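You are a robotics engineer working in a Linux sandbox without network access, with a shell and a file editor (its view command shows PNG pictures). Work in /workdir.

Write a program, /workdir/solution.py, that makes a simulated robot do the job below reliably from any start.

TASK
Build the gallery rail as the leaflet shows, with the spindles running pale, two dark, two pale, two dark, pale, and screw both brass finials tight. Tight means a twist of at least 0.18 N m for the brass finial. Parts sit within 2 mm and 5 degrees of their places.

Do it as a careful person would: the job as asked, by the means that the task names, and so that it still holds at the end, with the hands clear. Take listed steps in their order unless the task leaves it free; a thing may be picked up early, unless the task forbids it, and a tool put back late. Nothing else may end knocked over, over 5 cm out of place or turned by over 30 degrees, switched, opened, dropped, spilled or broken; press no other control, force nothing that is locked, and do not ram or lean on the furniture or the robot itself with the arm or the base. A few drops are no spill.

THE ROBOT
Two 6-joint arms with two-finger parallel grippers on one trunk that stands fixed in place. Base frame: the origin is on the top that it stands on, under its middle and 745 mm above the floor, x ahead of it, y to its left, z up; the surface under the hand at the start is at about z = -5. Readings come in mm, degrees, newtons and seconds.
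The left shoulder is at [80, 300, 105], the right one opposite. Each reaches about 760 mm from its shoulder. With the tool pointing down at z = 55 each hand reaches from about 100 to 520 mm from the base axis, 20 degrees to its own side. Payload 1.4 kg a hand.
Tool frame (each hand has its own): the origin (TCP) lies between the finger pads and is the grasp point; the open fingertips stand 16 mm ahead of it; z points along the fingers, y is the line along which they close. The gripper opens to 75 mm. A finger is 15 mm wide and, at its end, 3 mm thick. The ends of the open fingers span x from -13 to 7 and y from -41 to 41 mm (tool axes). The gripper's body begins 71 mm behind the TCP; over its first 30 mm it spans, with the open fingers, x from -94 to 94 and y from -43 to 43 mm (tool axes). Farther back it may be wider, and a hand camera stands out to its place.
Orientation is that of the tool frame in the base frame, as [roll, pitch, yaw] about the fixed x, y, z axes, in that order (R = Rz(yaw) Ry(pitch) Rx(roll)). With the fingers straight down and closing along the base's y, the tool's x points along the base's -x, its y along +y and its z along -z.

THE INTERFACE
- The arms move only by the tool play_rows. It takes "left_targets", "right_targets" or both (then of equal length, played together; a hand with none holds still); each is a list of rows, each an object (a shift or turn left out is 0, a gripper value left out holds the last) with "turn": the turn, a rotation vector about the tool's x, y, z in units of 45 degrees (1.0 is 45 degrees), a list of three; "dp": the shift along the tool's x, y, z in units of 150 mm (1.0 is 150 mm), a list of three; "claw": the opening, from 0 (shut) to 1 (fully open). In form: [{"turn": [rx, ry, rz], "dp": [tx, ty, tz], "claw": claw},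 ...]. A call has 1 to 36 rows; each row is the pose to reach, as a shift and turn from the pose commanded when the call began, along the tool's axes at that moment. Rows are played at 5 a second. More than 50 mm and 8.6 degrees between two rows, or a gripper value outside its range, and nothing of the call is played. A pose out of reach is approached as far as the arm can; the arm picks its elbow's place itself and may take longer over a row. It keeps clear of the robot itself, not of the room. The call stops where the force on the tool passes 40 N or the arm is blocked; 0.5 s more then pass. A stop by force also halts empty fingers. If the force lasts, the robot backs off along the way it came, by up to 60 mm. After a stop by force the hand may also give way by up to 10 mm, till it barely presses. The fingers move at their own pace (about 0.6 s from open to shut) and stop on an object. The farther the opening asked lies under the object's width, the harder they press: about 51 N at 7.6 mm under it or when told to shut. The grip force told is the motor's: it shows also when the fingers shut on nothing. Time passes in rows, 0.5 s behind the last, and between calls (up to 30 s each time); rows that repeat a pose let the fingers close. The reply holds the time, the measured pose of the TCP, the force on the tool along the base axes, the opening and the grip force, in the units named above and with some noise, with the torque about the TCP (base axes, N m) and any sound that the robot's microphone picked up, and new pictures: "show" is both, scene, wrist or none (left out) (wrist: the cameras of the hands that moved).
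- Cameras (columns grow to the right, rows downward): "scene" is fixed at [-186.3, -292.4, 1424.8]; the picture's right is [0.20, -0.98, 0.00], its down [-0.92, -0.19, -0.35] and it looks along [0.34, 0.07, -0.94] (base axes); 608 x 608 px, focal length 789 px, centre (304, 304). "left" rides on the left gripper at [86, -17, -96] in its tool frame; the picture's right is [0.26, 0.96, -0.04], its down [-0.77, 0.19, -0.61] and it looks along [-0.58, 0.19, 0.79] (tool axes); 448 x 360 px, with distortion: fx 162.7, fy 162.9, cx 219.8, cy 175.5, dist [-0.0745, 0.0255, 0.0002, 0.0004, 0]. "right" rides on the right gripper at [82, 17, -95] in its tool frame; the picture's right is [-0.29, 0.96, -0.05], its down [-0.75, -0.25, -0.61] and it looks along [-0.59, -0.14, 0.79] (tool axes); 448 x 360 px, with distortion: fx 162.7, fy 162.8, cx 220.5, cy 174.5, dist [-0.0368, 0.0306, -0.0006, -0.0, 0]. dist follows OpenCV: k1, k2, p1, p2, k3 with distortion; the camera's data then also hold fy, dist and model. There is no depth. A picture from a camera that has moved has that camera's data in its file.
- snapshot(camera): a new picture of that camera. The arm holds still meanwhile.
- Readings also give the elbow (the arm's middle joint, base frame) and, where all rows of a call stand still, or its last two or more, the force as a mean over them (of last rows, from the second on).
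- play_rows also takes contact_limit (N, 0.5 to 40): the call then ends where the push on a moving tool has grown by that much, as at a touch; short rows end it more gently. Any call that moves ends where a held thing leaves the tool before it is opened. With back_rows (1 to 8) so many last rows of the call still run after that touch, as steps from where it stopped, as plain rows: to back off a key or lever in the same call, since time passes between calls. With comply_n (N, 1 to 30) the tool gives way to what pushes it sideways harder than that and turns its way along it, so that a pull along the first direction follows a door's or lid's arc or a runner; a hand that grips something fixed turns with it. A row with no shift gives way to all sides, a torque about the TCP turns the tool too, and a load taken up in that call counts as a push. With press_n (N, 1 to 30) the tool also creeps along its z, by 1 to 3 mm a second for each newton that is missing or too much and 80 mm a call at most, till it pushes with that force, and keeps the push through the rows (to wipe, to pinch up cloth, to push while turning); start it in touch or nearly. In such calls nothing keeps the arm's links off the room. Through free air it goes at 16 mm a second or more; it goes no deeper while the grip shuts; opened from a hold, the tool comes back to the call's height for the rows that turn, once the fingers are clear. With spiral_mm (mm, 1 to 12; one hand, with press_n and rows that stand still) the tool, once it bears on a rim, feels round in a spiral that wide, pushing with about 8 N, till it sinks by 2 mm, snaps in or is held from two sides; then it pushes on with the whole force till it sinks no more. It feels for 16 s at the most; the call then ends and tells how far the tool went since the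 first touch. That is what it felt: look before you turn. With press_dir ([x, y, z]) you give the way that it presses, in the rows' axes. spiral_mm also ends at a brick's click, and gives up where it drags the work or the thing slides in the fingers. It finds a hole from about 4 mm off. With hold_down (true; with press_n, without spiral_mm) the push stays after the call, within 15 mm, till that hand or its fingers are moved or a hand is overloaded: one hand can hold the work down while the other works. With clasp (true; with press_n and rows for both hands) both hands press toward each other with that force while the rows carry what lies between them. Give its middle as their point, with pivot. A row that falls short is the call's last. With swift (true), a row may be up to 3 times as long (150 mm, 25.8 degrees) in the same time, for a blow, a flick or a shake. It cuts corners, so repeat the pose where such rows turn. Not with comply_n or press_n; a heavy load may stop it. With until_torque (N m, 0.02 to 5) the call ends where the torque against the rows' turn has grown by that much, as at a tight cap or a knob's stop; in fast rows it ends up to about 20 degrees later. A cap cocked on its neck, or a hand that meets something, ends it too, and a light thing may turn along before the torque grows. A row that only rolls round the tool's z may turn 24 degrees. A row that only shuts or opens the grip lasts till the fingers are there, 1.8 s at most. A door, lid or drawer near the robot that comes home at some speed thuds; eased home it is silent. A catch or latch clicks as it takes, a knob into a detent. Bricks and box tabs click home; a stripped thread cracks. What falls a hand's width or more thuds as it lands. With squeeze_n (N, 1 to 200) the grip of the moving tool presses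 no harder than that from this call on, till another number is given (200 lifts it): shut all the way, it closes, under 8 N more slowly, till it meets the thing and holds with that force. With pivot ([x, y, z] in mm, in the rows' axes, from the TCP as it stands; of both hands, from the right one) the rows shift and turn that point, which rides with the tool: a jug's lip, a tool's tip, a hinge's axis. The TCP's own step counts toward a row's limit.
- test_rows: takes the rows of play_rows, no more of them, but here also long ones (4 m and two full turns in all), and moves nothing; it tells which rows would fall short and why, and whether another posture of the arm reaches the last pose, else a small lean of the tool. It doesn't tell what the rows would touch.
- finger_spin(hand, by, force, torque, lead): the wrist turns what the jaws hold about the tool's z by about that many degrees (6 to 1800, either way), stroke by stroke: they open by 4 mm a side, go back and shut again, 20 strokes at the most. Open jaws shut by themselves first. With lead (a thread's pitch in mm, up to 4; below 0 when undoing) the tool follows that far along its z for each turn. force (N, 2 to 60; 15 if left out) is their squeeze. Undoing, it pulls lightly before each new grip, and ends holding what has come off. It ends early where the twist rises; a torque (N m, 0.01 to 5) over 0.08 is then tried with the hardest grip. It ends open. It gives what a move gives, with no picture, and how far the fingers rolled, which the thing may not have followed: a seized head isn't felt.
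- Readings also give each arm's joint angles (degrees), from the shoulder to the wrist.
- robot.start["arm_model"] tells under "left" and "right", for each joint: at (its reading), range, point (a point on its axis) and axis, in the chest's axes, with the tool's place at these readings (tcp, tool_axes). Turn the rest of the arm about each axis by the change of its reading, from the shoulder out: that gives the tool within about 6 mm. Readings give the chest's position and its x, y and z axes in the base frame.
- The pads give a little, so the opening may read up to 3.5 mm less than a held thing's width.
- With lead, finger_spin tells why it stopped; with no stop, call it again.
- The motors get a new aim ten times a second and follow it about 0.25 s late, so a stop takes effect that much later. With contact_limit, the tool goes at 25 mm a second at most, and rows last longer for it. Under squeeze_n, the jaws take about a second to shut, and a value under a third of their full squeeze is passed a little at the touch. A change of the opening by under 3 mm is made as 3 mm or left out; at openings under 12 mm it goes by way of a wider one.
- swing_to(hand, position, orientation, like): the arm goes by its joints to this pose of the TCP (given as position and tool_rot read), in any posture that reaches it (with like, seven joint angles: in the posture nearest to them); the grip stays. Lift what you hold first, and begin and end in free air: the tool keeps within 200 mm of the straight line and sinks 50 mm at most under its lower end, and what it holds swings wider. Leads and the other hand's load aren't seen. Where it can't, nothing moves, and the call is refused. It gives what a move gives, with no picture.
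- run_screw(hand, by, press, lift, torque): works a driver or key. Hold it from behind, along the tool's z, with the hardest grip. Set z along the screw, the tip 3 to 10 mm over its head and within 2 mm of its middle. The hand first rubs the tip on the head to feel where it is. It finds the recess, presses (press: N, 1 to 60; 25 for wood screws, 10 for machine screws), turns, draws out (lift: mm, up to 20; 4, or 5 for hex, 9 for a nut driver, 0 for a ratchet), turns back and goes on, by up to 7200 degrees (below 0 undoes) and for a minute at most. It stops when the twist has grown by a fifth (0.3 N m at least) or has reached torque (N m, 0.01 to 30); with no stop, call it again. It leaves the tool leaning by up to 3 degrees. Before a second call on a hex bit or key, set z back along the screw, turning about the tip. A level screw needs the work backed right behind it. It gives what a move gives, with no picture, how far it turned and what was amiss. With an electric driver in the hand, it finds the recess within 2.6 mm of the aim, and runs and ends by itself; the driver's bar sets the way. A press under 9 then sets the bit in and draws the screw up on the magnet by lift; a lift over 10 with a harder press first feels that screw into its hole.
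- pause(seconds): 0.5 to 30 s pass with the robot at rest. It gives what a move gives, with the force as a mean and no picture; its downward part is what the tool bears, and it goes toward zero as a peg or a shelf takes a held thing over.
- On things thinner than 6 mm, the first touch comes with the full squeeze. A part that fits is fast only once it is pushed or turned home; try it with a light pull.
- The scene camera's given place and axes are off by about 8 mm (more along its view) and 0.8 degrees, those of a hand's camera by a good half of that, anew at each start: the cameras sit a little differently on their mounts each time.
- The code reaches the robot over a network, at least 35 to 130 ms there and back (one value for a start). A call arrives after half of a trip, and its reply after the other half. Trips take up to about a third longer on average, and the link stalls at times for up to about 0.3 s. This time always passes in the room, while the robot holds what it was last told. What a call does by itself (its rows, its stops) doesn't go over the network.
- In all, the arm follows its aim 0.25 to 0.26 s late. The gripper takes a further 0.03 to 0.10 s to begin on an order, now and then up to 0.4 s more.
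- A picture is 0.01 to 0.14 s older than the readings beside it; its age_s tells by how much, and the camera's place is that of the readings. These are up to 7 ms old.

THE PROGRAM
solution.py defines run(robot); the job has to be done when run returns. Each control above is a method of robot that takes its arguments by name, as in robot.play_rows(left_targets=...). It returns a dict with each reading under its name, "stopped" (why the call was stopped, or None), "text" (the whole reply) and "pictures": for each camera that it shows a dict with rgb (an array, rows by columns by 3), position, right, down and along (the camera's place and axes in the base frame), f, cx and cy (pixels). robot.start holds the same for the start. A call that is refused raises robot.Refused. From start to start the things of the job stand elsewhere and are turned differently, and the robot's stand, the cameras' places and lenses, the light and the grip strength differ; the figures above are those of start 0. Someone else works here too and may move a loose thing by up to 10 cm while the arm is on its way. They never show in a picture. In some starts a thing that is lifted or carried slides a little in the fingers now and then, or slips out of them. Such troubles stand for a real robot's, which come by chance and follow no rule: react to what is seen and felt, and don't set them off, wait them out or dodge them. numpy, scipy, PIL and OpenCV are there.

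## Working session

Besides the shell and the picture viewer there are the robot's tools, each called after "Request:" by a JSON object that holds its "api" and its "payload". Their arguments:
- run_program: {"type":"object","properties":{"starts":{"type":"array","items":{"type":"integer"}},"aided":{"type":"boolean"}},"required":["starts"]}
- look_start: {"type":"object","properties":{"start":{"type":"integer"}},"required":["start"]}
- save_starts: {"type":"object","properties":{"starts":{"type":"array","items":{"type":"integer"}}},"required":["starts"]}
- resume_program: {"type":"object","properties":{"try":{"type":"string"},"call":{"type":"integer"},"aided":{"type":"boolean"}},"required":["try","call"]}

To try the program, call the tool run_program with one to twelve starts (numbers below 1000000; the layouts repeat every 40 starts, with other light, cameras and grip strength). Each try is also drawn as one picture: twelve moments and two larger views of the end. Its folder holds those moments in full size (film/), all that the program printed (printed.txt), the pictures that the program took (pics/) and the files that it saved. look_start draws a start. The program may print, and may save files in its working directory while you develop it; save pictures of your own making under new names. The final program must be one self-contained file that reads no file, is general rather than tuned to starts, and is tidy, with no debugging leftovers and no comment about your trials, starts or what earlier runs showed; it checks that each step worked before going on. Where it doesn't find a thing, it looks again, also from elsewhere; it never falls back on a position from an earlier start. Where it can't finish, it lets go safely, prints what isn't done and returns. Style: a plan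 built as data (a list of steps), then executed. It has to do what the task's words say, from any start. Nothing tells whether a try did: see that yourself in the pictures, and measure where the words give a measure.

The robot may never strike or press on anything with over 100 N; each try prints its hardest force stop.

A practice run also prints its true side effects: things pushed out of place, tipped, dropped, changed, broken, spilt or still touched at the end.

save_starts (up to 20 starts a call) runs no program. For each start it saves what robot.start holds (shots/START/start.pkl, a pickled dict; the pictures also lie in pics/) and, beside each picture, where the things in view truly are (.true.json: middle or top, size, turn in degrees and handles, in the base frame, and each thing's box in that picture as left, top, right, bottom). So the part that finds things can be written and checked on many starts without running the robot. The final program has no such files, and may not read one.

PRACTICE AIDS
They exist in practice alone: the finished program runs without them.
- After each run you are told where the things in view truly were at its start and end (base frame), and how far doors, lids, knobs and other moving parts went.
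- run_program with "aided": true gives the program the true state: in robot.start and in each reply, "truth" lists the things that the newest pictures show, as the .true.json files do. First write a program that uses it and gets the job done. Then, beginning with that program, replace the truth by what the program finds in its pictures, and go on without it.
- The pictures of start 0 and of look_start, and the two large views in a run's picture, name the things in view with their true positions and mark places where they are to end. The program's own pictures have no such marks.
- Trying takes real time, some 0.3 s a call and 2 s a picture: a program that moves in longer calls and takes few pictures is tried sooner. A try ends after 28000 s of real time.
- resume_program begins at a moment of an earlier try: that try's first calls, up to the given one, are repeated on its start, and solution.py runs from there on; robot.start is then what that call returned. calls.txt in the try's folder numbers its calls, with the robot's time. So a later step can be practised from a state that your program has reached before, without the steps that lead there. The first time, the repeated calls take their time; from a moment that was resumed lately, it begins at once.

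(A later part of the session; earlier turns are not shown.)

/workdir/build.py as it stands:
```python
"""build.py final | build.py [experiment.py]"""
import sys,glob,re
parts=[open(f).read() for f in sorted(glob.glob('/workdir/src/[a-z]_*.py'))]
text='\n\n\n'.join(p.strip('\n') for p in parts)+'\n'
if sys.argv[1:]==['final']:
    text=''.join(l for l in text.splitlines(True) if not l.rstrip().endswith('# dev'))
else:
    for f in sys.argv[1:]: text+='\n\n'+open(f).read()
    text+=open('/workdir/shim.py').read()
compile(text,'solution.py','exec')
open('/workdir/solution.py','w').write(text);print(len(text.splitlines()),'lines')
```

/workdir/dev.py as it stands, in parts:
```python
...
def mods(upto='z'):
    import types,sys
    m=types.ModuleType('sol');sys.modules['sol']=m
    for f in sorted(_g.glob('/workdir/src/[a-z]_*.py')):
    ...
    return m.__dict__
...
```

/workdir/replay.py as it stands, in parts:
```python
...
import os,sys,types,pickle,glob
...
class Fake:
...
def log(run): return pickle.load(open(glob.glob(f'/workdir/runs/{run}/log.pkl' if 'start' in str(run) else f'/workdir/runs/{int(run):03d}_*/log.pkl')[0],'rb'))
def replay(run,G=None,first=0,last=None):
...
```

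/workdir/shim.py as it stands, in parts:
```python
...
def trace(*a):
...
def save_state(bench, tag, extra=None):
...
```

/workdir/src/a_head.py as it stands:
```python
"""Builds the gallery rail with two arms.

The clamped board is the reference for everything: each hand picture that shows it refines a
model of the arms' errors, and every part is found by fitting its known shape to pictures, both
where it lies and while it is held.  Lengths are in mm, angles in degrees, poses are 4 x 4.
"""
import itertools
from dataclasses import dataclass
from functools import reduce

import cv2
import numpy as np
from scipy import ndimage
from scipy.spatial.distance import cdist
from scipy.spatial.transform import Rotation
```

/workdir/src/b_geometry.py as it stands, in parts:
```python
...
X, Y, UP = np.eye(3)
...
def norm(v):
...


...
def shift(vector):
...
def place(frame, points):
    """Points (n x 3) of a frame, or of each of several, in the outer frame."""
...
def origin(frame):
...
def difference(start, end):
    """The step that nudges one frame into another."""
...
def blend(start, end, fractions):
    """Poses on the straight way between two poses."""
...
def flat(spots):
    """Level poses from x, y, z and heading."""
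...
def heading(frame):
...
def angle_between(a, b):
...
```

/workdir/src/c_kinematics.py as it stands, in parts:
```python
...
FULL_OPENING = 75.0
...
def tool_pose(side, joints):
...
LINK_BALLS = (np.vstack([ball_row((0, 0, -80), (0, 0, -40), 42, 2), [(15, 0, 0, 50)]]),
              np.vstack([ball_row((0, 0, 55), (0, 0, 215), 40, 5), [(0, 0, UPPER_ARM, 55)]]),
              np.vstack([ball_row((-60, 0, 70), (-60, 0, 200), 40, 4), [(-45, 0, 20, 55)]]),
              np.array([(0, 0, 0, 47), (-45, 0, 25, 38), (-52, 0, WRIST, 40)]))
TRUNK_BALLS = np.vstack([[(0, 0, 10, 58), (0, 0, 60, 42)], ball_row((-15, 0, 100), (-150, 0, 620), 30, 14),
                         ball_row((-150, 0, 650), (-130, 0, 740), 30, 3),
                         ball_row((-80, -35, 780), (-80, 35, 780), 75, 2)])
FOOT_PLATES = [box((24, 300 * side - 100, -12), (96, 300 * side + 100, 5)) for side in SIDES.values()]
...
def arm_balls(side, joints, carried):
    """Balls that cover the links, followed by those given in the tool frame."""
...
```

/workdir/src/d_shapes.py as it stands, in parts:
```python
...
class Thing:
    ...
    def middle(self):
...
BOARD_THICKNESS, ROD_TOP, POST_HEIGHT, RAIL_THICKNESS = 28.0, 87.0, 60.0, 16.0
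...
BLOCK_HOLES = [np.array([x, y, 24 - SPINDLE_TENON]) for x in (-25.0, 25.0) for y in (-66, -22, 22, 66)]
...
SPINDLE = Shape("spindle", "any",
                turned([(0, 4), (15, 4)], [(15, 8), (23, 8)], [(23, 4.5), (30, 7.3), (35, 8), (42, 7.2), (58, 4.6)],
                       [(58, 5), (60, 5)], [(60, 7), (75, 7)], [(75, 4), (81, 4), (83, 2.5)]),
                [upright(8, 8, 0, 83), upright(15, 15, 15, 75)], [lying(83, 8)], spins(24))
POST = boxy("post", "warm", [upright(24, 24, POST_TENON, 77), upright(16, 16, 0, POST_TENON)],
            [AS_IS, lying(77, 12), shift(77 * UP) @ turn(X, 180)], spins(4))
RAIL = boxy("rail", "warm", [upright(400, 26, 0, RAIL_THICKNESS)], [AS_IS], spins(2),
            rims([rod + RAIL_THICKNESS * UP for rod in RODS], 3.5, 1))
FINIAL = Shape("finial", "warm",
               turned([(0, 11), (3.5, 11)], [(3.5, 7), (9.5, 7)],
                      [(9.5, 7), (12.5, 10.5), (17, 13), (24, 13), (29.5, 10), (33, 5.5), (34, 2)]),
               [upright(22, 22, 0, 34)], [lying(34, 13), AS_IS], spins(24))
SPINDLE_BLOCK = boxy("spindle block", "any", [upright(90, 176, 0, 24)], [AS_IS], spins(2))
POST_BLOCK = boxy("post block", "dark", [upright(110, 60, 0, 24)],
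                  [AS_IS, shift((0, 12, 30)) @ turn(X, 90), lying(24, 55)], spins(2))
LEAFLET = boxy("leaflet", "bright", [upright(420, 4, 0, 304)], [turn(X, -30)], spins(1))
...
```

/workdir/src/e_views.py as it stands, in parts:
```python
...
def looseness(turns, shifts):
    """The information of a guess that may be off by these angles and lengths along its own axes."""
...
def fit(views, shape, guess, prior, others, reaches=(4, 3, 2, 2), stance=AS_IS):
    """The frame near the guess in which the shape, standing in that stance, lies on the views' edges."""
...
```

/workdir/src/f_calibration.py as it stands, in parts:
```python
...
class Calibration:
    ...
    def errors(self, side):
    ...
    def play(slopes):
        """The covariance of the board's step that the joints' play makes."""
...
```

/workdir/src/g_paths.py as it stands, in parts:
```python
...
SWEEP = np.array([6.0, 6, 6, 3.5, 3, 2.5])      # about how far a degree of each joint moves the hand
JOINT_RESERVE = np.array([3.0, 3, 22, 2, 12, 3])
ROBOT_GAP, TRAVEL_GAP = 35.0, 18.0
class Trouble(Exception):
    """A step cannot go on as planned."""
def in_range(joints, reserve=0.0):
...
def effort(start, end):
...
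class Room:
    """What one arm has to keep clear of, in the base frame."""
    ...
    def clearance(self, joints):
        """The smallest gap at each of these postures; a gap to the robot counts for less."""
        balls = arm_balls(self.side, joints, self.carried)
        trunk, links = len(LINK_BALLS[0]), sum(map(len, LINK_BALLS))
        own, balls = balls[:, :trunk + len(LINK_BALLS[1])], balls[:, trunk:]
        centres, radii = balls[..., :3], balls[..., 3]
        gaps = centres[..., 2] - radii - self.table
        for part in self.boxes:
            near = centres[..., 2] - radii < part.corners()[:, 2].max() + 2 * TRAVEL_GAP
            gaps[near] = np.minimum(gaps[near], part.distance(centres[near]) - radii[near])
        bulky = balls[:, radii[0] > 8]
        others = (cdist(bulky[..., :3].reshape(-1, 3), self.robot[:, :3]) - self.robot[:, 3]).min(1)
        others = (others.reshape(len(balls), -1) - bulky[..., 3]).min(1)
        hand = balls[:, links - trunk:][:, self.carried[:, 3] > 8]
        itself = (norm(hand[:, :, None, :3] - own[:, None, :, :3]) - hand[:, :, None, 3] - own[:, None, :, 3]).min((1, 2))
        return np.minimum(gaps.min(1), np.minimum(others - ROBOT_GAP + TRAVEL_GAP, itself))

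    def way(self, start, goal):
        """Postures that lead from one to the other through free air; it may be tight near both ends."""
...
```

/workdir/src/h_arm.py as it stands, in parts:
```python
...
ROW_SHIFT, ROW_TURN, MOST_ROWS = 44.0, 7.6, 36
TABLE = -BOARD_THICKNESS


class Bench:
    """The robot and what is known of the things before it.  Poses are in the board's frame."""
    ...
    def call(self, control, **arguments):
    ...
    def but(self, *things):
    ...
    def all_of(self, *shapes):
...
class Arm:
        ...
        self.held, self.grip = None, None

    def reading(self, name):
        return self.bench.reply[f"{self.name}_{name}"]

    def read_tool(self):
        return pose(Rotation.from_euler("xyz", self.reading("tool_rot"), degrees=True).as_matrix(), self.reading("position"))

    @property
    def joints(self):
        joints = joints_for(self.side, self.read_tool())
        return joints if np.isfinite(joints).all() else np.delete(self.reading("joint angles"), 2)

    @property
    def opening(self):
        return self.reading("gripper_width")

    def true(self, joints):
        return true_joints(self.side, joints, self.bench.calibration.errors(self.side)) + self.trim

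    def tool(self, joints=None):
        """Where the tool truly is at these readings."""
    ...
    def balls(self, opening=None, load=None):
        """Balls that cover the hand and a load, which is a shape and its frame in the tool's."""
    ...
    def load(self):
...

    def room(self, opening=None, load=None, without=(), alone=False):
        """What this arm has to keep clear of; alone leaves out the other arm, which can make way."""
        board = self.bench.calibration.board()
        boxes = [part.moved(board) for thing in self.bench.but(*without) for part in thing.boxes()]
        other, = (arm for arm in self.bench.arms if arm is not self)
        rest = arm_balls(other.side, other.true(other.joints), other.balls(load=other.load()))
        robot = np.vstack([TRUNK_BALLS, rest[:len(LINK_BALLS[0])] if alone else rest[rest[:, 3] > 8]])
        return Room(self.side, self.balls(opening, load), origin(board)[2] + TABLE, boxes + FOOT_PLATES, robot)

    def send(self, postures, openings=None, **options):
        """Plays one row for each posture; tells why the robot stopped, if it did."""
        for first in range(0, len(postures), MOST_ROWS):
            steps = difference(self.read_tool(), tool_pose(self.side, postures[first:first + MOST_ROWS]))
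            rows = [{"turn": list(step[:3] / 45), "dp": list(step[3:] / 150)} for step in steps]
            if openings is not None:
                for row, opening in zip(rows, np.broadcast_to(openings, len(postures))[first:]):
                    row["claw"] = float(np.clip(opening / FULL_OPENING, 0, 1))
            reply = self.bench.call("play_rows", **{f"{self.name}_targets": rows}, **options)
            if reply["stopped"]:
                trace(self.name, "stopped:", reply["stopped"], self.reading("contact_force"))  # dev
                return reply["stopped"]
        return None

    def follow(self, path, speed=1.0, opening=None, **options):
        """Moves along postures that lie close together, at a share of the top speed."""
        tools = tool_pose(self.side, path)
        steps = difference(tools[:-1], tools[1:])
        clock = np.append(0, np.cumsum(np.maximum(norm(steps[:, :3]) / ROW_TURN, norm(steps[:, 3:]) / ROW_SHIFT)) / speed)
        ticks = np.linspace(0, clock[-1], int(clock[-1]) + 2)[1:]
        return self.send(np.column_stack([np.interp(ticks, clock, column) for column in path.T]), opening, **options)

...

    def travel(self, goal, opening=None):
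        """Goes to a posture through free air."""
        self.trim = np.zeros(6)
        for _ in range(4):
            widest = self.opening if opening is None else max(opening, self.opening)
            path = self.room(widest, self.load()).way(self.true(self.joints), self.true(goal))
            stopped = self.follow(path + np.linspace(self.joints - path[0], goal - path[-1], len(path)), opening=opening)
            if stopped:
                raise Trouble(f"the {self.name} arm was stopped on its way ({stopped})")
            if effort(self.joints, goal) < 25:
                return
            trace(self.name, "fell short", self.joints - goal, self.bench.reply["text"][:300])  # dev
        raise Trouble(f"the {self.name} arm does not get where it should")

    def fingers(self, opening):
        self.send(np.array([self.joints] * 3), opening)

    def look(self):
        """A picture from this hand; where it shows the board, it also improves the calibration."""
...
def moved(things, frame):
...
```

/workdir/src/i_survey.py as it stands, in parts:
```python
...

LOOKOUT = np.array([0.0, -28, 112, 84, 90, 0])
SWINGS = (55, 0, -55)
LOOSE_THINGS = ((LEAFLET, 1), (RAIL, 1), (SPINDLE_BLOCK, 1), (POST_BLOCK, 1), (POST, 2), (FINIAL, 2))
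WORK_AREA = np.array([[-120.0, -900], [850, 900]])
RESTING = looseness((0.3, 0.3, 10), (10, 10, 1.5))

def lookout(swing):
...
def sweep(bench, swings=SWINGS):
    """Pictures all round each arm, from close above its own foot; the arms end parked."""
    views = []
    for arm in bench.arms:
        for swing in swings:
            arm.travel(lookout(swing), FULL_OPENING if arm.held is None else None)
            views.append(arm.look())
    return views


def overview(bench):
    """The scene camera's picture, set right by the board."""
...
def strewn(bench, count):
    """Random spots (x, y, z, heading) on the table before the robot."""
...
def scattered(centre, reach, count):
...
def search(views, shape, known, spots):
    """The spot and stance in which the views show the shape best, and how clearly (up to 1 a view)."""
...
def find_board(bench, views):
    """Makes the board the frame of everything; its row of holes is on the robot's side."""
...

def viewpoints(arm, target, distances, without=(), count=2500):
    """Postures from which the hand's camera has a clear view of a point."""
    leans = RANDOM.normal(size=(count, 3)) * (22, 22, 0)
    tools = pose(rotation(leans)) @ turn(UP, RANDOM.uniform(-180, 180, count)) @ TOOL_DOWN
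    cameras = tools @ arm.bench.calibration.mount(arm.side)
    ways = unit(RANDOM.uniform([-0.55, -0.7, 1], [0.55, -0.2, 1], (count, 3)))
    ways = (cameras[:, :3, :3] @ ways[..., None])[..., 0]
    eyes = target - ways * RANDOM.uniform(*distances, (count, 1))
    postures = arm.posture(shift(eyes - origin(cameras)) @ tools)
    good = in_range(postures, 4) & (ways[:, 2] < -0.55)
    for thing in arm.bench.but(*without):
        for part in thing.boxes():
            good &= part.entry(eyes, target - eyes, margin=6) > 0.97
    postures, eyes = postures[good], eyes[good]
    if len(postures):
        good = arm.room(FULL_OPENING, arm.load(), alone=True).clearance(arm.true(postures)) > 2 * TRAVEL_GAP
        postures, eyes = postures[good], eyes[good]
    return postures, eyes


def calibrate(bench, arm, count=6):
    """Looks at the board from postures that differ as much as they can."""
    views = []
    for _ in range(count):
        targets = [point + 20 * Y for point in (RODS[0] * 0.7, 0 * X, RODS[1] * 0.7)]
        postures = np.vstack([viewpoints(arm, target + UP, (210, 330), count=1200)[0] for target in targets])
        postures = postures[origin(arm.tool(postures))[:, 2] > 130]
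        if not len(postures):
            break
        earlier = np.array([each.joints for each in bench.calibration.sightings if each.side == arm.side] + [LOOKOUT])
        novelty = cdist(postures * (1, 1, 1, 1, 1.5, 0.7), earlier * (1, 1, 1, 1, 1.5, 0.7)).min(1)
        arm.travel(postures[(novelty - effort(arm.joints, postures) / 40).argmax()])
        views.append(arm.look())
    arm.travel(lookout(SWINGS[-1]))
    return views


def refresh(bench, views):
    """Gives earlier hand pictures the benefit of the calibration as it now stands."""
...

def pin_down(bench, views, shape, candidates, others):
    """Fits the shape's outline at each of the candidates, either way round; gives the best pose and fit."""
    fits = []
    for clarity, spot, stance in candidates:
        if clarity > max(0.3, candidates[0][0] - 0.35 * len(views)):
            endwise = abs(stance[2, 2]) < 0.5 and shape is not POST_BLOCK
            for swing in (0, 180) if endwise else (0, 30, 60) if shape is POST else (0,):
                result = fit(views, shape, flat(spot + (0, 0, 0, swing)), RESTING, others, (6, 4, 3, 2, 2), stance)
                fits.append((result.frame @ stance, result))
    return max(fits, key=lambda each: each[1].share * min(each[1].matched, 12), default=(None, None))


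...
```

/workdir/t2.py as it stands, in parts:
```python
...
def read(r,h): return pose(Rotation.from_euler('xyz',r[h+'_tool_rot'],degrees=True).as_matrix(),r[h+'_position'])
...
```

View /workdir/v/a.png

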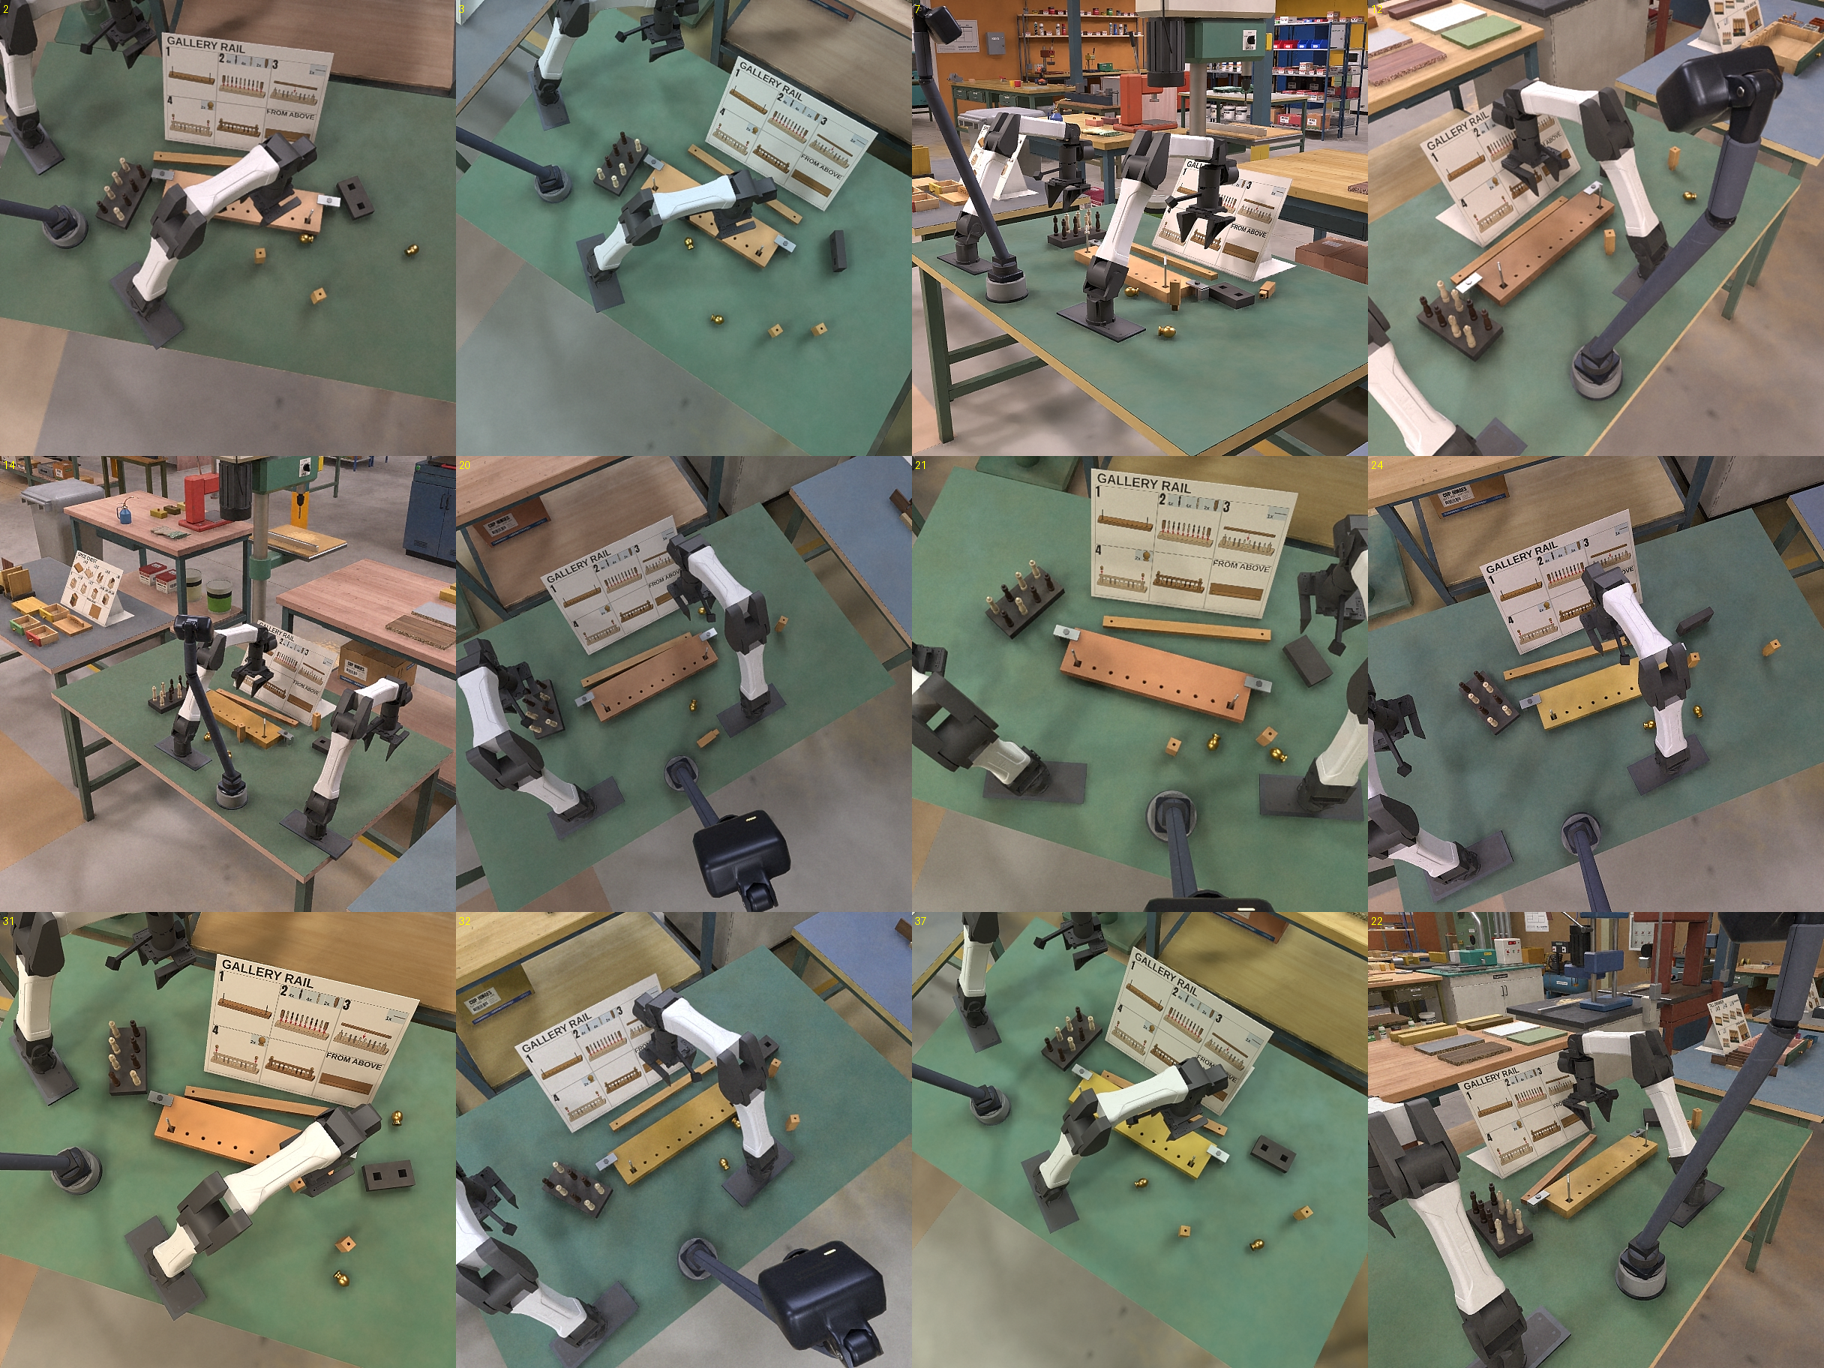

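```bash
cd /workdir && python - <<'E'
import replay,numpy as np
for r in (9,2,7,14,22,31):
    D=replay.log(f'008_start{r}')
    for i,(n,k,rep) in enumerate(D['log']):
        if isinstance(rep,str): print(r,i,'REF',rep[:200]);continue
        for key in rep:
            if 'reach' in key or 'short' in key: print(r,i+1,len(list(k.values())[0]),key,':',rep[key])
        if rep.get('stopped'): print(r,i+1,'STOP',rep['stopped'])
print(D['log'][0][2]['text'])
from dev import *
G=mods()
for L in ([0,-28,112,84,90,0],[0,-15,95,84,90,0],[0,-20,100,84,90,0],[-70,5,85,84,90,0],[0,25.8,76.6,79.3,90,0]):
    fr=G['link_frames'](1,np.array(L,float));print(L,fr[5][:3,3],fr[5][:3,2],'elbow',fr[2][:3,3])
E
```

```text
9 2 2 right hand out of reach, approached as far as the arm can : row 2 (row 2: joint 4 at its end (1 is at the shoulder); short by 10.0 mm and 0.0 degrees)
2 2 2 right hand out of reach, approached as far as the arm can : row 2 (row 2: joint 4 at its end (1 is at the shoulder); short by 10.0 mm and 0.0 degrees)
7 2 2 right hand out of reach, approached as far as the arm can : row 2 (row 2: joint 4 at its end (1 is at the shoulder); short by 9.0 mm and 0.0 degrees)
7 17 26 left hand out of reach, approached as far as the arm can : row 26 (row 26: the arm would meet the other arm; short by 42.0 mm and 6.0 degrees)
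7 18 1 left hand out of reach, approached as far as the arm can : row 1 (row 1: the arm would meet the other arm; short by 40.0 mm and 7.0 degrees)
7 19 1 left hand out of reach, approached as far as the arm can : row 1 (row 1: the arm would meet the other arm; short by 42.0 mm and 7.0 degrees)
7 20 1 left hand out of reach, approached as far as the arm can : row 1 (row 1: the arm would meet the other arm; short by 42.0 mm and 7.0 degrees)
14 2 2 right hand out of reach, approached as far as the arm can : row 2 (row 2: joint 4 at its end (1 is at the shoulder); short by 17.0 mm and 0.0 degrees)
14 33 7 right hand out of reach, approached as far as the arm can : row 4 (row 4: the arm would meet the other arm; short by 33.0 mm and 8.0 degrees)
14 34 4 right hand out of reach, approached as far as the arm can : row 1 (row 1: the arm would meet the other arm; short by 33.0 mm and 7.0 degrees)
14 35 4 right hand out of reach, approached as far as the arm can : row 1 (row 1: the arm would meet the other arm; short by 34.0 mm and 7.0 degrees)
14 36 4 right hand out of reach, approached as far as the arm can : row 1 (row 1: the arm would meet the other arm; short by 34.0 mm and 7.0 degrees)
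22 2 2 right hand out of reach, approached as far as the arm can : row 2 (row 2: joint 4 at its end (1 is at the shoulder); short by 8.0 mm and 0.0 degrees)
22 9 8 right hand out of reach, approached as far as the arm can : row 3 (row 3: joint 4 at its end (1 is at the shoulder); short by 22.0 mm and 3.0 degrees)
22 39 18 right hand out of reach, approached as far as the arm can : row 4 (row 4: the arm would meet the robot's body; short by 1.0 mm and 5.0 degrees)
22 40 14 right hand out of reach, approached as far as the arm can : row 1 (row 1: the arm would meet the robot's body; short by 3.0 mm and 8.0 degrees)
22 41 14 right hand out of reach, approached as far as the arm can : row 1 (row 1: the arm would meet the robot's body; short by 3.0 mm and 8.0 degrees)
22 42 14 right hand out of reach, approached as far as the arm can : row 1 (row 1: the arm would meet the robot's body; short by 3.0 mm and 8.0 degrees)
31 2 2 right hand out of reach, approached as far as the arm can : row 2 (row 2: joint 4 at its end (1 is at the shoulder); short by 10.0 mm and 0.0 degrees)
clock: 1.0
left_position: [372.6, 296.6, 152.0]
left_tool_rot: [-179.8, -1.7, -179.9]
left_contact_force: [-2.4, -0.3, -2.0]
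left_torque: [-0.04, -0.03, 0.02]
left_gripper_width: 75.0
left_grasp_force: 0.0
left_joint angles: [0.4, 21.0, 0.0, 73.7, 87.0, 89.8, 0.5]
left_elbow: [174.9, 298.9, 350.9]
right_position: [397.1, -296.6, 118.2]
right_tool_rot: [179.7, -2.2, -179.1]
right_contact_force: [-0.3, 0.1, 0.3]
right_torque: [0.01, 0.0, -0.02]
right_gripper_width: 75.0
right_grasp_force: 0.1
right_joint angles: [0.5, 26.7, 0.0, 73.5, 82.1, 89.7, -0.4]
right_elbow: [199.0, -299.0, 341.2]
left joints allow a turn about the tool's z of: [120.0, -120.0]
chest position: [0.1, -0.0, 105.0]
chest axes: [[1.0, 0.0, 0.0], [0.0, 1.0, 0.0], [0.0, 0.0, 1.0]]
[0, -28, 112, 84, 90, 0] [200.38 300.   179.13] [ 0.21  0.   -0.98] elbow [-43.94 300.   338.1 ]
[0, -15, 95, 84, 90, 0] [266.48 300.   218.47] [ 0.28  0.   -0.96] elbow [ 11.67 300.   360.  ]
[0, -20, 100, 84, 90, 0] [244.52 300.   211.54] [ 0.28  0.   -0.96] elbow [-10.29 300.   353.08]
[-70, 5, 85, 84, 90, 0] [152.13 553.13 184.36] [ 0.04  0.1  -0.99] elbow [ 74.71 340.42 368.  ]
[0, 25.8, 76.6, 79.3, 90, 0] [395.96 300.   109.74] [-0.03  0.   -1.  ] elbow [194.9  300.   342.68]
```

```bash
cd /workdir && python - <<'E'
import replay,numpy as np
from dev import *
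G=mods()
D=replay.log('008_start22')
for i in (37,38,39,40):
    n,k,rep=D['log'][i]
    if n!='play_rows': continue
    print(i+1,rep['right_joint angles'],rep['right_position'],rep['right_elbow'],rep['left_joint angles'])
rep=D['log'][38][2]
j=np.delete(rep['right_joint angles'],2)
B=G['arm_balls'](-1,j,G['hand_balls'](-1,75));T=G['TRUNK_BALLS']
d=np.linalg.norm(B[:,None,:3]-T[:,:3],axis=-1)-B[:,None,3]-T[:,3]
a,b=np.unravel_index(d.argmin(),d.shape);print(d.min(),a,B[a],T[b])
E
```

```text
39 [64.5, -38.0, 0.0, 136.3, 61.8, 141.1, -3.4] [233.2, -241.6, 156.3] [-1.0, -429.0, 312.8] [-54.3, -27.8, 0.0, 112.2, 83.5, 89.7, 0.3]
40 [64.5, -38.0, 0.0, 136.3, 61.8, 141.1, -3.4] [233.2, -241.6, 156.2] [-1.0, -429.0, 312.8] [-54.3, -27.8, 0.0, 112.2, 83.5, 89.7, 0.3]
41 [64.5, -38.0, 0.0, 136.3, 61.8, 141.1, -3.4] [233.2, -241.6, 156.2] [-1.0, -429.0, 312.8] [-54.3, -27.8, 0.0, 112.2, 83.5, 89.7, 0.3]
168.0087721378077 16 [ 138.64 -135.13  285.11   40.  ] [-46.15   0.   220.    30.  ]
```

```bash
cd /workdir && python - <<'E'
import replay,numpy as np
from dev import *
G=mods()
D=replay.log('008_start22')
rep0=D['log'][36][2]; 
for i in range(33,39): print(i+1,D['log'][i][0],D['log'][i][2].get('right_joint angles'))
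rep=D['log'][38][2]
print(rep['text'][:900])
j=np.delete(rep['right_joint angles'],2)
fr=G['link_frames'](-1,j)
H=G['move_balls'](fr[5],G['hand_balls'](-1,75))
for k in range(4):
    T=G['move_balls'](fr[k],G['LINK_BALLS'][k])
    d=np.linalg.norm(H[:,None,:3]-T[:,:3],axis=-1)-H[:,None,3]-T[:,3]
    a,b=np.unravel_index(d.argmin(),d.shape);print(k,d.min(),a,H[a],T[b])
# rows
from scipy.spatial.transform import Rotation as R
prev=[r for n,k,r in D['log'][:38] if n=='play_rows'][-1]
T0=G['pose'](R.from_euler('xyz',prev['right_tool_rot'],degrees=True).as_matrix(),prev['right_position'])
for row in D['log'][38][1]['right_targets']:
    print(G['joints_for'](-1,G['nudged'](T0,np.r_[np.array(row['turn'])*45,np.array(row['dp'])*150])))
E
```

```text
34 snapshot None
35 play_rows [97.9, -45.7, 0.0, 153.3, 58.5, 146.0, -51.6]
36 snapshot None
37 play_rows [68.9, -38.9, 0.0, 139.0, 60.3, 143.2, -25.1]
38 snapshot None
39 play_rows [64.5, -38.0, 0.0, 136.3, 61.8, 141.1, -3.4]
clock: 70.3
left_position: [143.7, 414.9, 178.2]
left_tool_rot: [-179.6, 12.1, -125.4]
left_contact_force: [0.1, 0.2, 0.1]
left_torque: [0.0, 0.02, -0.01]
left_gripper_width: 74.9
left_grasp_force: 0.1
left_joint angles: [-54.3, -27.8, 0.0, 112.2, 83.5, 89.7, 0.3]
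left_elbow: [-0.1, 215.9, 339.2]
right_position: [233.2, -241.6, 156.3]
right_tool_rot: [-128.2, 17.2, -113.2]
right_contact_force: [0.3, -1.4, -0.6]
right_torque: [-0.01, -0.02, 0.0]
right_gripper_width: 74.9
right_grasp_force: 0.0
right_joint angles: [64.5, -38.0, 0.0, 136.3, 61.8, 141.1, -3.4]
right_elbow: [-1.0, -429.0, 312.8]
right hand out of reach, approached as far as the arm can: row 4 (row 4: the arm would meet the robot's body; short by 1.0 mm and 5.0 degrees)
right joints allow a turn about the tool's z of: [0.0, -100.0]
chest position: [-0.0, 0.0, 105.0]
chest axes: [[1.0, 0.0, 0.0], [0.0, 1.0, 0.0], [0.0, 0.0, 1.0
0 14.02744043992466 96 [ 104.03 -298.63  179.17   20.  ] [  66.46 -286.46  105.     50.  ]
1 0.35615244889209663 96 [ 104.03 -298.63  179.17   20.  ] [  54.03 -312.51  148.34   40.  ]
2 27.41044227034149 90 [ 117.83 -179.31  267.23   36.  ] [  87.57 -242.21  343.54   40.  ]
3 -23.999134622585338 90 [ 117.83 -179.31  267.23   36.  ] [ 138.64 -135.13  285.11   40.  ]
[ 67.51 -38.56 138.22  60.71 142.59 -18.71]
[ 66.19 -38.24 137.46  61.2  142.04 -12.26]
[ 64.88 -37.92 136.69  61.69 141.49  -5.81]
[ 63.58 -37.6  135.93  62.17 140.94   0.62]
[ 62.27 -37.28 135.16  62.66 140.39   7.05]
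[ 60.96 -36.96 134.4   63.15 139.85  13.47]
[ 59.66 -36.64 133.64  63.63 139.3   19.88]
[ 58.36 -36.32 132.88  64.11 138.76  26.29]
[ 57.06 -36.   132.12  64.6  138.21  32.69]
[ 55.76 -35.68 131.36  65.08 137.67  39.08]
[ 54.46 -35.36 130.6   65.56 137.12  45.46]
[ 53.16 -35.04 129.84  66.05 136.58  51.84]
[ 51.87 -34.73 129.08  66.53 136.04  58.21]
[ 50.57 -34.41 128.33  67.01 135.5   64.57]
[ 49.28 -34.09 127.57  67.49 134.96  70.92]
[ 47.99 -33.77 126.82  67.97 134.42  77.27]
[ 46.7  -33.46 126.06  68.45 133.88  83.62]
[ 45.41 -33.14 125.31  68.93 133.34  89.95]
```

```bash
cd /workdir && python - <<'E'
import json
d=json.load(open('shots/7/pics/000_scene.true.json'))
print(d.keys())
for t in d['things']: print({k:v for k,v in t.items() if k!='box'})
E
cat t.py | head -50
```

```text
dict_keys(['time_s', 'things'])
{'name': 'ash spindle', 'centre': [446.0, 205.0, 46.0], 'size': [16.0, 16.0, 83.0], 'yaw': 117.0, 'tilt': 0, 'foot_top_z': [5.0, 87.0]}
{'name': 'walnut spindle', 'centre': [490.0, 201.0, 46.0], 'size': [16.0, 16.0, 83.0], 'yaw': 167.0, 'tilt': 0, 'foot_top_z': [5.0, 87.0]}
{'name': 'walnut spindle', 'centre': [359.0, 214.0, 46.0], 'size': [16.0, 16.0, 83.0], 'yaw': 174.0, 'tilt': 0, 'foot_top_z': [5.0, 87.0]}
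{'name': 'ash spindle', 'centre': [407.0, 260.0, 46.0], 'size': [16.0, 16.0, 83.0], 'yaw': 5.0, 'tilt': 0, 'foot_top_z': [5.0, 87.0]}
{'name': 'ash spindle', 'centre': [451.0, 255.0, 46.0], 'size': [16.0, 16.0, 83.0], 'yaw': -13.0, 'tilt': 0, 'foot_top_z': [5.0, 87.0]}
{'name': 'walnut spindle', 'centre': [364.0, 264.0, 46.0], 'size': [16.0, 16.0, 83.0], 'yaw': 75.0, 'tilt': 0, 'foot_top_z': [5.0, 87.0]}
{'name': 'walnut spindle', 'centre': [403.0, 210.0, 46.0], 'size': [16.0, 16.0, 83.0], 'yaw': 141.0, 'tilt': 0, 'foot_top_z': [5.0, 87.0]}
{'name': 'ash spindle', 'centre': [495.0, 251.0, 46.0], 'size': [16.0, 16.0, 83.0], 'yaw': 71.0, 'tilt': 0, 'foot_top_z': [5.0, 87.0]}
{'name': 'gallery post', 'centre': [460.0, -487.0, 8.0], 'size': [24.0, 24.0, 77.0], 'yaw': 128.0, 'tilt': 90, 'foot_top_z': [-4.0, 20.0]}
{'name': 'gallery post', 'centre': [231.0, -380.0, 34.0], 'size': [24.0, 24.0, 77.0], 'yaw': -146.0, 'tilt': 0, 'foot_top_z': [-4.0, 73.0]}
{'name': 'top rail', 'centre': [473.0, -124.0, 4.0], 'size': [400.0, 26.0, 16.0], 'yaw': -95.0, 'tilt': 0, 'foot_top_z': [-4.0, 12.0]}
{'name': 'brass finial', 'centre': [109.0, -465.0, 9.0], 'size': [26.0, 26.0, 34.0], 'yaw': 120.0, 'tilt': 90, 'foot_top_z': [-4.0, 22.0]}
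{'name': 'brass finial', 'centre': [216.0, -243.0, 9.0], 'size': [26.0, 26.0, 34.0], 'yaw': -53.0, 'tilt': 90, 'foot_top_z': [-4.0, 22.0]}
{'name': 'spindle block', 'centre': [427.0, 233.0, 8.0], 'size': [90.0, 176.0, 24.0], 'yaw': -96.0, 'tilt': 0, 'foot_top_z': [-4.0, 20.0]}
{'name': 'post block', 'centre': [374.0, -439.0, 8.0], 'size': [110.0, 60.0, 24.0], 'yaw': -101.0, 'tilt': 0, 'foot_top_z': [-4.0, 20.0]}
{'name': 'gallery rail leaflet', 'centre': [622.0, -212.0, 128.0], 'size': [420.0, 193.0, 265.0], 'yaw': -95.0, 'tilt': 0, 'foot_top_z': [-4.0, 261.0]}
from dev import *
import time
globals().update(mods())
D=pickle.load(open('runs/004_start9/log.pkl','rb'));st=D['start']
def read(r,h): return pose(Rotation.from_euler('xyz',r[h+'_tool_rot'],degrees=True).as_matrix(),r[h+'_position'])
cal=Calibration({s:inverse(read(st,h))@camera_pose(st['pictures'][h]) for h,s in SIDES.items()})
ims=[];first=True;t0=time.time();S=[]
for h,side in SIDES.items():
    for e in [e for e in D['log'] if e['hand']==h and h in e['rep']['pictures']][1:]:
        r=e['rep'];q=joints_for(side,read(r,h));T=tool_pose(side,true_joints(side,q,cal.errors(side)))
        v=View(r['pictures'][h],T@cal.mount(side));v.blind|=v.mask([place(T,p) for p in hand_outlines(r[h+'_gripper_width'])],margin=6)
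        im=v.colour_map('warm')
        if first:
            sp=RANDOM.uniform([150,-450,19,-180],[550,450,19,0],(6000,4))
            b,sc=climb(lambda x:v.presence(im,BOARD,flat(x)),sp,[20,20,0,6]);print(b,sc);cal.expect_board(b);first=False
        B=cal.board();C=cal.doubt(side,q);L=np.linalg.cholesky(C)
        oth=[Thing(CLAMPS,B)]+[Thing(ROD,B@shift(r_)) for r_ in RODS]
        g=B
        if np.sqrt(C[4,4])>3:
            x,sc=climb(lambda x:v.presence(im,BOARD,nudged(B,x@L.T))-0.002*(x*x).sum(-1),RANDOM.normal(size=(1500,6)),.5);g=nudged(B,L@x)
        f=fit([v],BOARD,g,np.linalg.inv(C)/9,[Thing(t.shape,g@inverse(B)@t.frame) for t in oth],(12,8,5,3,2,2))
        ok=f.share>.6 and f.matched>40
        tr=cal.add(Sighting(side,q,inverse(v.frame)@f.frame,f.information)) if ok else 0
        0 and print(h,f.matched,round(f.share,2),np.sqrt(np.diag(C)),difference(B,f.frame),tr)
        S.append((v,f.frame))
        if len(ims)<3 or not ok: ims.append(overlay(v,[(BOARD,f.frame)],1.4))
print(cal.values[:4],cal.errors(1),cal.errors(-1),time.time()-t0,sep='\n')
print(np.sqrt(np.diag(cal.covariance)))
sheet(ims[:6],3)

R=[]
for v,F in S:
    oth=[Thing(CLAMPS,F)]+[Thing(ROD,F@shift(r_)) for r_ in RODS]
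    for kind,(p,n) in enumerate((v.outline(BOARD,F),v.rims(BOARD,F))):
        ok=~v.hidden(place(F,p),oth);p,n=p[ok],n[ok]
        if not len(p): continue
        o,c=v.edges(v.project(place(F,p)),n,2)
        for pp,oo in zip(p[c],o[c]):
            if kind: k='mortise' if abs(pp[0])>160 else 'hole'
            else: k=('top ' if pp[2]>-.01 else 'bottom ' if pp[2]<-23.9 else 'vert ')+('front' if pp[1]<-24.9 else 'back' if pp[1]>84.9 else 'end')
            R.append((k,oo))
for k in sorted({r[0] for r in R}):
    a=np.array([r[1] for r in R if r[0]==k]);print(k,len(a),np.median(a).round(2),(1.48*np.median(abs(a-np.median(a)))).round(2))
sheet([overlay(v,[(BOARD,F)],2) for v,F in (S[1],S[6],S[32],S[33])],2)
```

```bash
cd /workdir && python - <<'E'
import re
def sub(f,a,b,n=1):
    s=open(f).read(); assert s.count(a)>=1,(f,a); open(f,'w').write(s.replace(a,b,n))
sub('src/g_paths.py','JOINT_RESERVE = np.array([3.0, 3, 22, 2, 12, 3])','JOINT_RESERVE = np.array([3.0, 3, 22, 3, 12, 3])')
sub('src/g_paths.py','np.minimum(others - ROBOT_GAP + TRAVEL_GAP, itself))','np.minimum(others, itself) - ROBOT_GAP + TRAVEL_GAP)')
sub('src/h_arm.py','''TABLE = -BOARD_THICKNESS
''','''TABLE = -BOARD_THICKNESS
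PARKED = np.array([-70.0, 0, 88, 84, 90, 0])
''')
sub('src/h_arm.py','''    def room(self, opening=None, load=None, without=(), alone=False):
        """What this arm has to keep clear of; alone leaves out the other arm, which can make way."""
        board = self.bench.calibration.board()
        boxes = [part.moved(board) for thing in self.bench.but(*without) for part in thing.boxes()]
        other, = (arm for arm in self.bench.arms if arm is not self)
        rest = arm_balls(other.side, other.true(other.joints), other.balls(load=other.load()))
        robot = np.vstack([TRUNK_BALLS, rest[:len(LINK_BALLS[0])] if alone else rest[rest[:, 3] > 8]])
        return Room(self.side, self.balls(opening, load), origin(board)[2] + TABLE, boxes + FOOT_PLATES, robot)
''','''    def room(self, opening=None, load=None, without=(), alone=True):
        """What this arm has to keep clear of; alone, it takes the other arm to be parked."""
        board, other = self.bench.calibration.board(), self.other
        boxes = [part.moved(board) for thing in self.bench.but(*without) for part in thing.boxes()]
        rest = arm_balls(other.side, PARKED if alone else other.joints, other.balls(load=other.load()))
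        return Room(self.side, self.balls(opening, load), origin(board)[2] + TABLE, boxes + FOOT_PLATES,
                    np.vstack([TRUNK_BALLS, rest[rest[:, 3] > 8]]))
''')
sub('src/h_arm.py','''    def reading(self, name):''','''    @property
    def other(self):
        return next(arm for arm in self.bench.arms if arm is not self)

    def reading(self, name):''')
s=open('src/h_arm.py').read()
a=s.index('    def send(');b=s.index('    def follow(')
s=s[:a]+'''    def play(self, start, tools, openings=None, **options):
        rows = [{"turn": list(step[:3] / 45), "dp": list(step[3:] / 150)} for step in difference(start, tools)]
        if openings is not None:
            for row, opening in zip(rows, np.broadcast_to(openings, len(rows))):
                row["claw"] = float(np.clip(opening / FULL_OPENING, 0, 1))
        return self.bench.call("play_rows", **{f"{self.name}_targets": rows}, **options)

    def send(self, postures, opening=None, **options):
        """Plays one row for each posture; tells why the robot stopped, if it did."""
        for first in range(0, len(postures), MOST_ROWS):
            tools = tool_pose(self.side, postures[first:first + MOST_ROWS])
            reply = self.play(self.read_tool(), tools, opening, **options)
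            if reply["stopped"]:
                trace(self.name, "stopped:", reply["stopped"], self.reading("contact_force"))  # dev
                return reply["stopped"]
            for why in (value for key, value in reply.items() if "out of reach" in key):
                trace(self.name, "short:", why, self.joints)  # dev
                aim = tools[int(re.search(r"\\d+", why).group()) - 1]
                self.play(aim, blend(aim, self.read_tool(), np.linspace(0.25, 1, 4)))
                return "out of reach"
        return None

'''+s[b:]
a=s.index('    def travel(');b=s.index('    def fingers(')
s=s[:a]+'''    def travel(self, goal, opening=None, alone=True):
        """Goes to a posture through free air, after the other arm has made way."""
        if alone:
            self.other.park()
        self.trim = np.zeros(6)
        for _ in range(4):
            widest = self.opening if opening is None else max(opening, self.opening)
            path = self.room(widest, self.load(), alone=False).way(self.true(self.joints), self.true(goal))
            stopped = self.follow(path + np.linspace(self.joints - path[0], goal - path[-1], len(path)), opening=opening)
            if effort(self.joints, goal) < 25:
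                return
            if stopped not in (None, "out of reach"):
                raise Trouble(f"the {self.name} arm was stopped on its way ({stopped})")
            trace(self.name, "fell short", self.joints - goal)  # dev
        raise Trouble(f"the {self.name} arm does not get where it should")

    def park(self):
        if effort(self.joints, PARKED) > 30:
            self.travel(PARKED, alone=False)

'''+s[b:]
open('src/h_arm.py','w').write(s)
sub('src/a_head.py','import itertools\n','import itertools\nimport re\n')

s=open('src/i_survey.py').read()
s=s.replace('LOOKOUT = np.array([0.0, -28, 112, 84, 90, 0])\nSWINGS = (55, 0, -55)','LOOKOUT = np.array([0.0, -20, 100, 84, 90, 0])\nSWINGS = (0, 55, -55)')
s=s.replace('''LOOSE_THINGS = ((LEAFLET, 1), (RAIL, 1), (SPINDLE_BLOCK, 1), (POST_BLOCK, 1), (POST, 2), (FINIAL, 2))
WORK_AREA = np.array([[-120.0, -900], [850, 900]])
RESTING = looseness((0.3, 0.3, 10), (10, 10, 1.5))''','''WORK_AREA = np.array([[-120.0, -900], [850, 900]])
RESTING = looseness((0.5, 0.5, 10), (10, 10, 2))''')
s=s.replace('''            arm.travel(lookout(swing), FULL_OPENING if arm.held is None else None)
            views.append(arm.look())
    return views''','''            arm.travel(lookout(swing), FULL_OPENING if arm.held is None else None, alone=False)
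            views.append(arm.look())
        arm.park()
    return views''')
s=s.replace('''good = arm.room(FULL_OPENING, arm.load(), alone=True).clearance(arm.true(postures)) > 2 * TRAVEL_GAP''','''good = arm.room(FULL_OPENING, arm.load()).clearance(arm.true(postures)) > 1.5 * TRAVEL_GAP''')
s=s.replace('''    good = in_range(postures, 4) & (ways[:, 2] < -0.55)''','''    good = in_range(postures, 4) & (ways[:, 2] < -0.55) & (origin(tools)[:, 2] + (eyes - origin(cameras))[:, 2] > lowest)''')
s=s.replace('def viewpoints(arm, target, distances, without=(), count=2500):','def viewpoints(arm, target, distances, lowest, without=(), count=2500):')
s=s.replace('''viewpoints(arm, target + UP, (210, 330), count=1200)[0] for target in targets])
        postures = postures[origin(arm.tool(postures))[:, 2] > 130]''','''viewpoints(arm, target + UP, (210, 330), 130, count=1500)[0] for target in targets])''')
s=s.replace('''    arm.travel(lookout(SWINGS[-1]))
    return views''','''    return views''')
a=s.index('def pin_down(')
s=s[:a]+'''def close_view(bench, target, earlier=(), without=(), distance=210):
    """A picture of a point from close by, and from another side than the earlier ones."""
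    options = []
    for arm in bench.arms:
        for distances in ((distance - 30, distance + 50), (distance + 50, distance + 200)):
            postures, eyes = viewpoints(arm, target, distances, TABLE + 105, without)
            novelty = np.min([angle_between(eyes - target, view.eye - target) for view in earlier] + [np.full(len(eyes), 50)], 0)
            merit = novelty - norm(eyes - target) / 5 - effort(arm.joints, postures) / 30 - effort(arm.other.joints, PARKED) / 30
            options += [(value, arm, posture) for value, posture in zip(merit, postures)]
    if not options:
        raise Trouble("no hand gets a view of that spot")
    _, arm, posture = max(options, key=lambda option: option[0])
    arm.travel(posture, FULL_OPENING if arm.held is None else None)
    return arm.look()


def recognise(views, shapes, centre, reach, others):
    """The thing of one of these shapes whose outline the views show best near a point, if any."""
    found = []
    for shape in shapes:
        for clarity, spot, stance in search(views, shape, others, scattered(centre, reach, 3000 + 100 * reach)):
            if clarity < 0.3 * len(views):
                continue
            endwise = abs(stance[2, 2]) < 0.5 and shape is not POST_BLOCK
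            for swing in (0, 180) if endwise else (0, 30, 60) if shape is POST else (0,):
                fits = [fit([view], shape, flat(spot + (0, 0, 0, swing)), RESTING, others, (6, 4, 3, 2, 2), stance) for view in views]
                best = max(fits, key=lambda each: each.matched * each.share)
                apart = max(norm(origin(each.frame) - origin(best.frame)) for each in fits)
                merit = np.mean([each.share * min(each.matched / 12, 1) for each in fits]) + clarity / len(views) / 2 - apart / 100
                found.append((merit, Thing(shape, levelled(best.frame) @ stance)))
                trace("   ?", shape.name, round(stance[2, 2]), swing, clarity, [(f.matched, f.share) for f in fits], apart, merit)  # dev
    merit, thing = max(found, key=lambda each: each[0], default=(0, None))
    return thing if merit > 0.75 else None


def levelled(frame):
    return flat([*origin(frame)[:2], TABLE, heading(frame)])


def find(bench, views, shapes):
    """Adds a thing of one of these shapes to those known: picks a likely spot, then looks at it closely."""
    mistaken = []
    for _ in range(4):
        spots = strewn(bench, 60000)
        for spot in mistaken:
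            spots = spots[norm(spots[:, :2] - spot[:2]) > 70]
        clarity, spot, stance, shape = max((search(views, shape, bench.things, spots)[0] + (shape,) for shape in shapes),
                                           key=lambda each: each[0])
        trace("candidate", shape.name, clarity, place(bench.calibration.board(), [spot[:3]])[0])  # dev
        if clarity < 0.5:
            break
        guess = Thing(shape, flat(spot) @ stance)
        bench.things.append(guess)
        close, distance = [], max(210, 0.7 * shape.size.max())
        try:
            for _ in range(2):
                close.append(close_view(bench, guess.middle(), close, [guess], distance))
        except Trouble:
            close = []
        bench.things.remove(guess)
        views += close
        thing = close and recognise(close, shapes, spot, 40, bench.things)
        if thing:
            trace("found", thing.shape.name, place(bench.calibration.board(), [thing.middle()])[0], thing.frame[2, 2])  # dev
            bench.things.append(thing)
            return thing
        mistaken.append(spot)
    return None


def sketch(bench, views, shape):
    """Enters a large thing where the views show it best, without a closer look."""
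    clarity, spot, stance = search(views, shape, bench.but(*bench.all_of(shape)), strewn(bench, 60000))[0]
    trace("sketch", shape.name, clarity, place(bench.calibration.board(), [spot[:3]])[0])  # dev
    bench.things = bench.but(*bench.all_of(shape)) + [Thing(shape, flat(spot) @ stance)] * (clarity > 0.5)


def survey(bench):
    views = sweep(bench) + [overview(bench)]
    if not find_board(bench, views):
        views += sweep(bench, (80, 28, -28, -80))
        if not find_board(bench, views):
            raise Trouble("the board is nowhere to be seen")
    views = [view for view in views if view.arm] + [overview(bench)]
    refresh(bench, views)
    sketch(bench, views, LEAFLET)
    for arm in bench.arms:
        views += calibrate(bench, arm)
    refresh(bench, views)
    trace("calibration", bench.calibration.values[:4], bench.calibration.errors(1), bench.calibration.errors(-1))  # dev
    for shape in (LEAFLET, POST_BLOCK):
        sketch(bench, views, shape)
    for shapes in ([RAIL], [SPINDLE_BLOCK]):
        find(bench, views, shapes)
    bench.things += [Thing(SPINDLE, block.frame @ shift(hole)) for block in bench.all_of(SPINDLE_BLOCK) for hole in BLOCK_HOLES]
    for _ in range(4):
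        find(bench, views, [shape for shape in (POST, FINIAL) if len(bench.all_of(shape)) < 2])
    return views
'''
open('src/i_survey.py','w').write(s)
E
cat > exp/s1.py <<'E'
def run(robot):
    bench = Bench(robot)
    survey(bench)
    save_state(bench, 'survey')
E
python build.py exp/s1.py
```

```text
1323 lines
```

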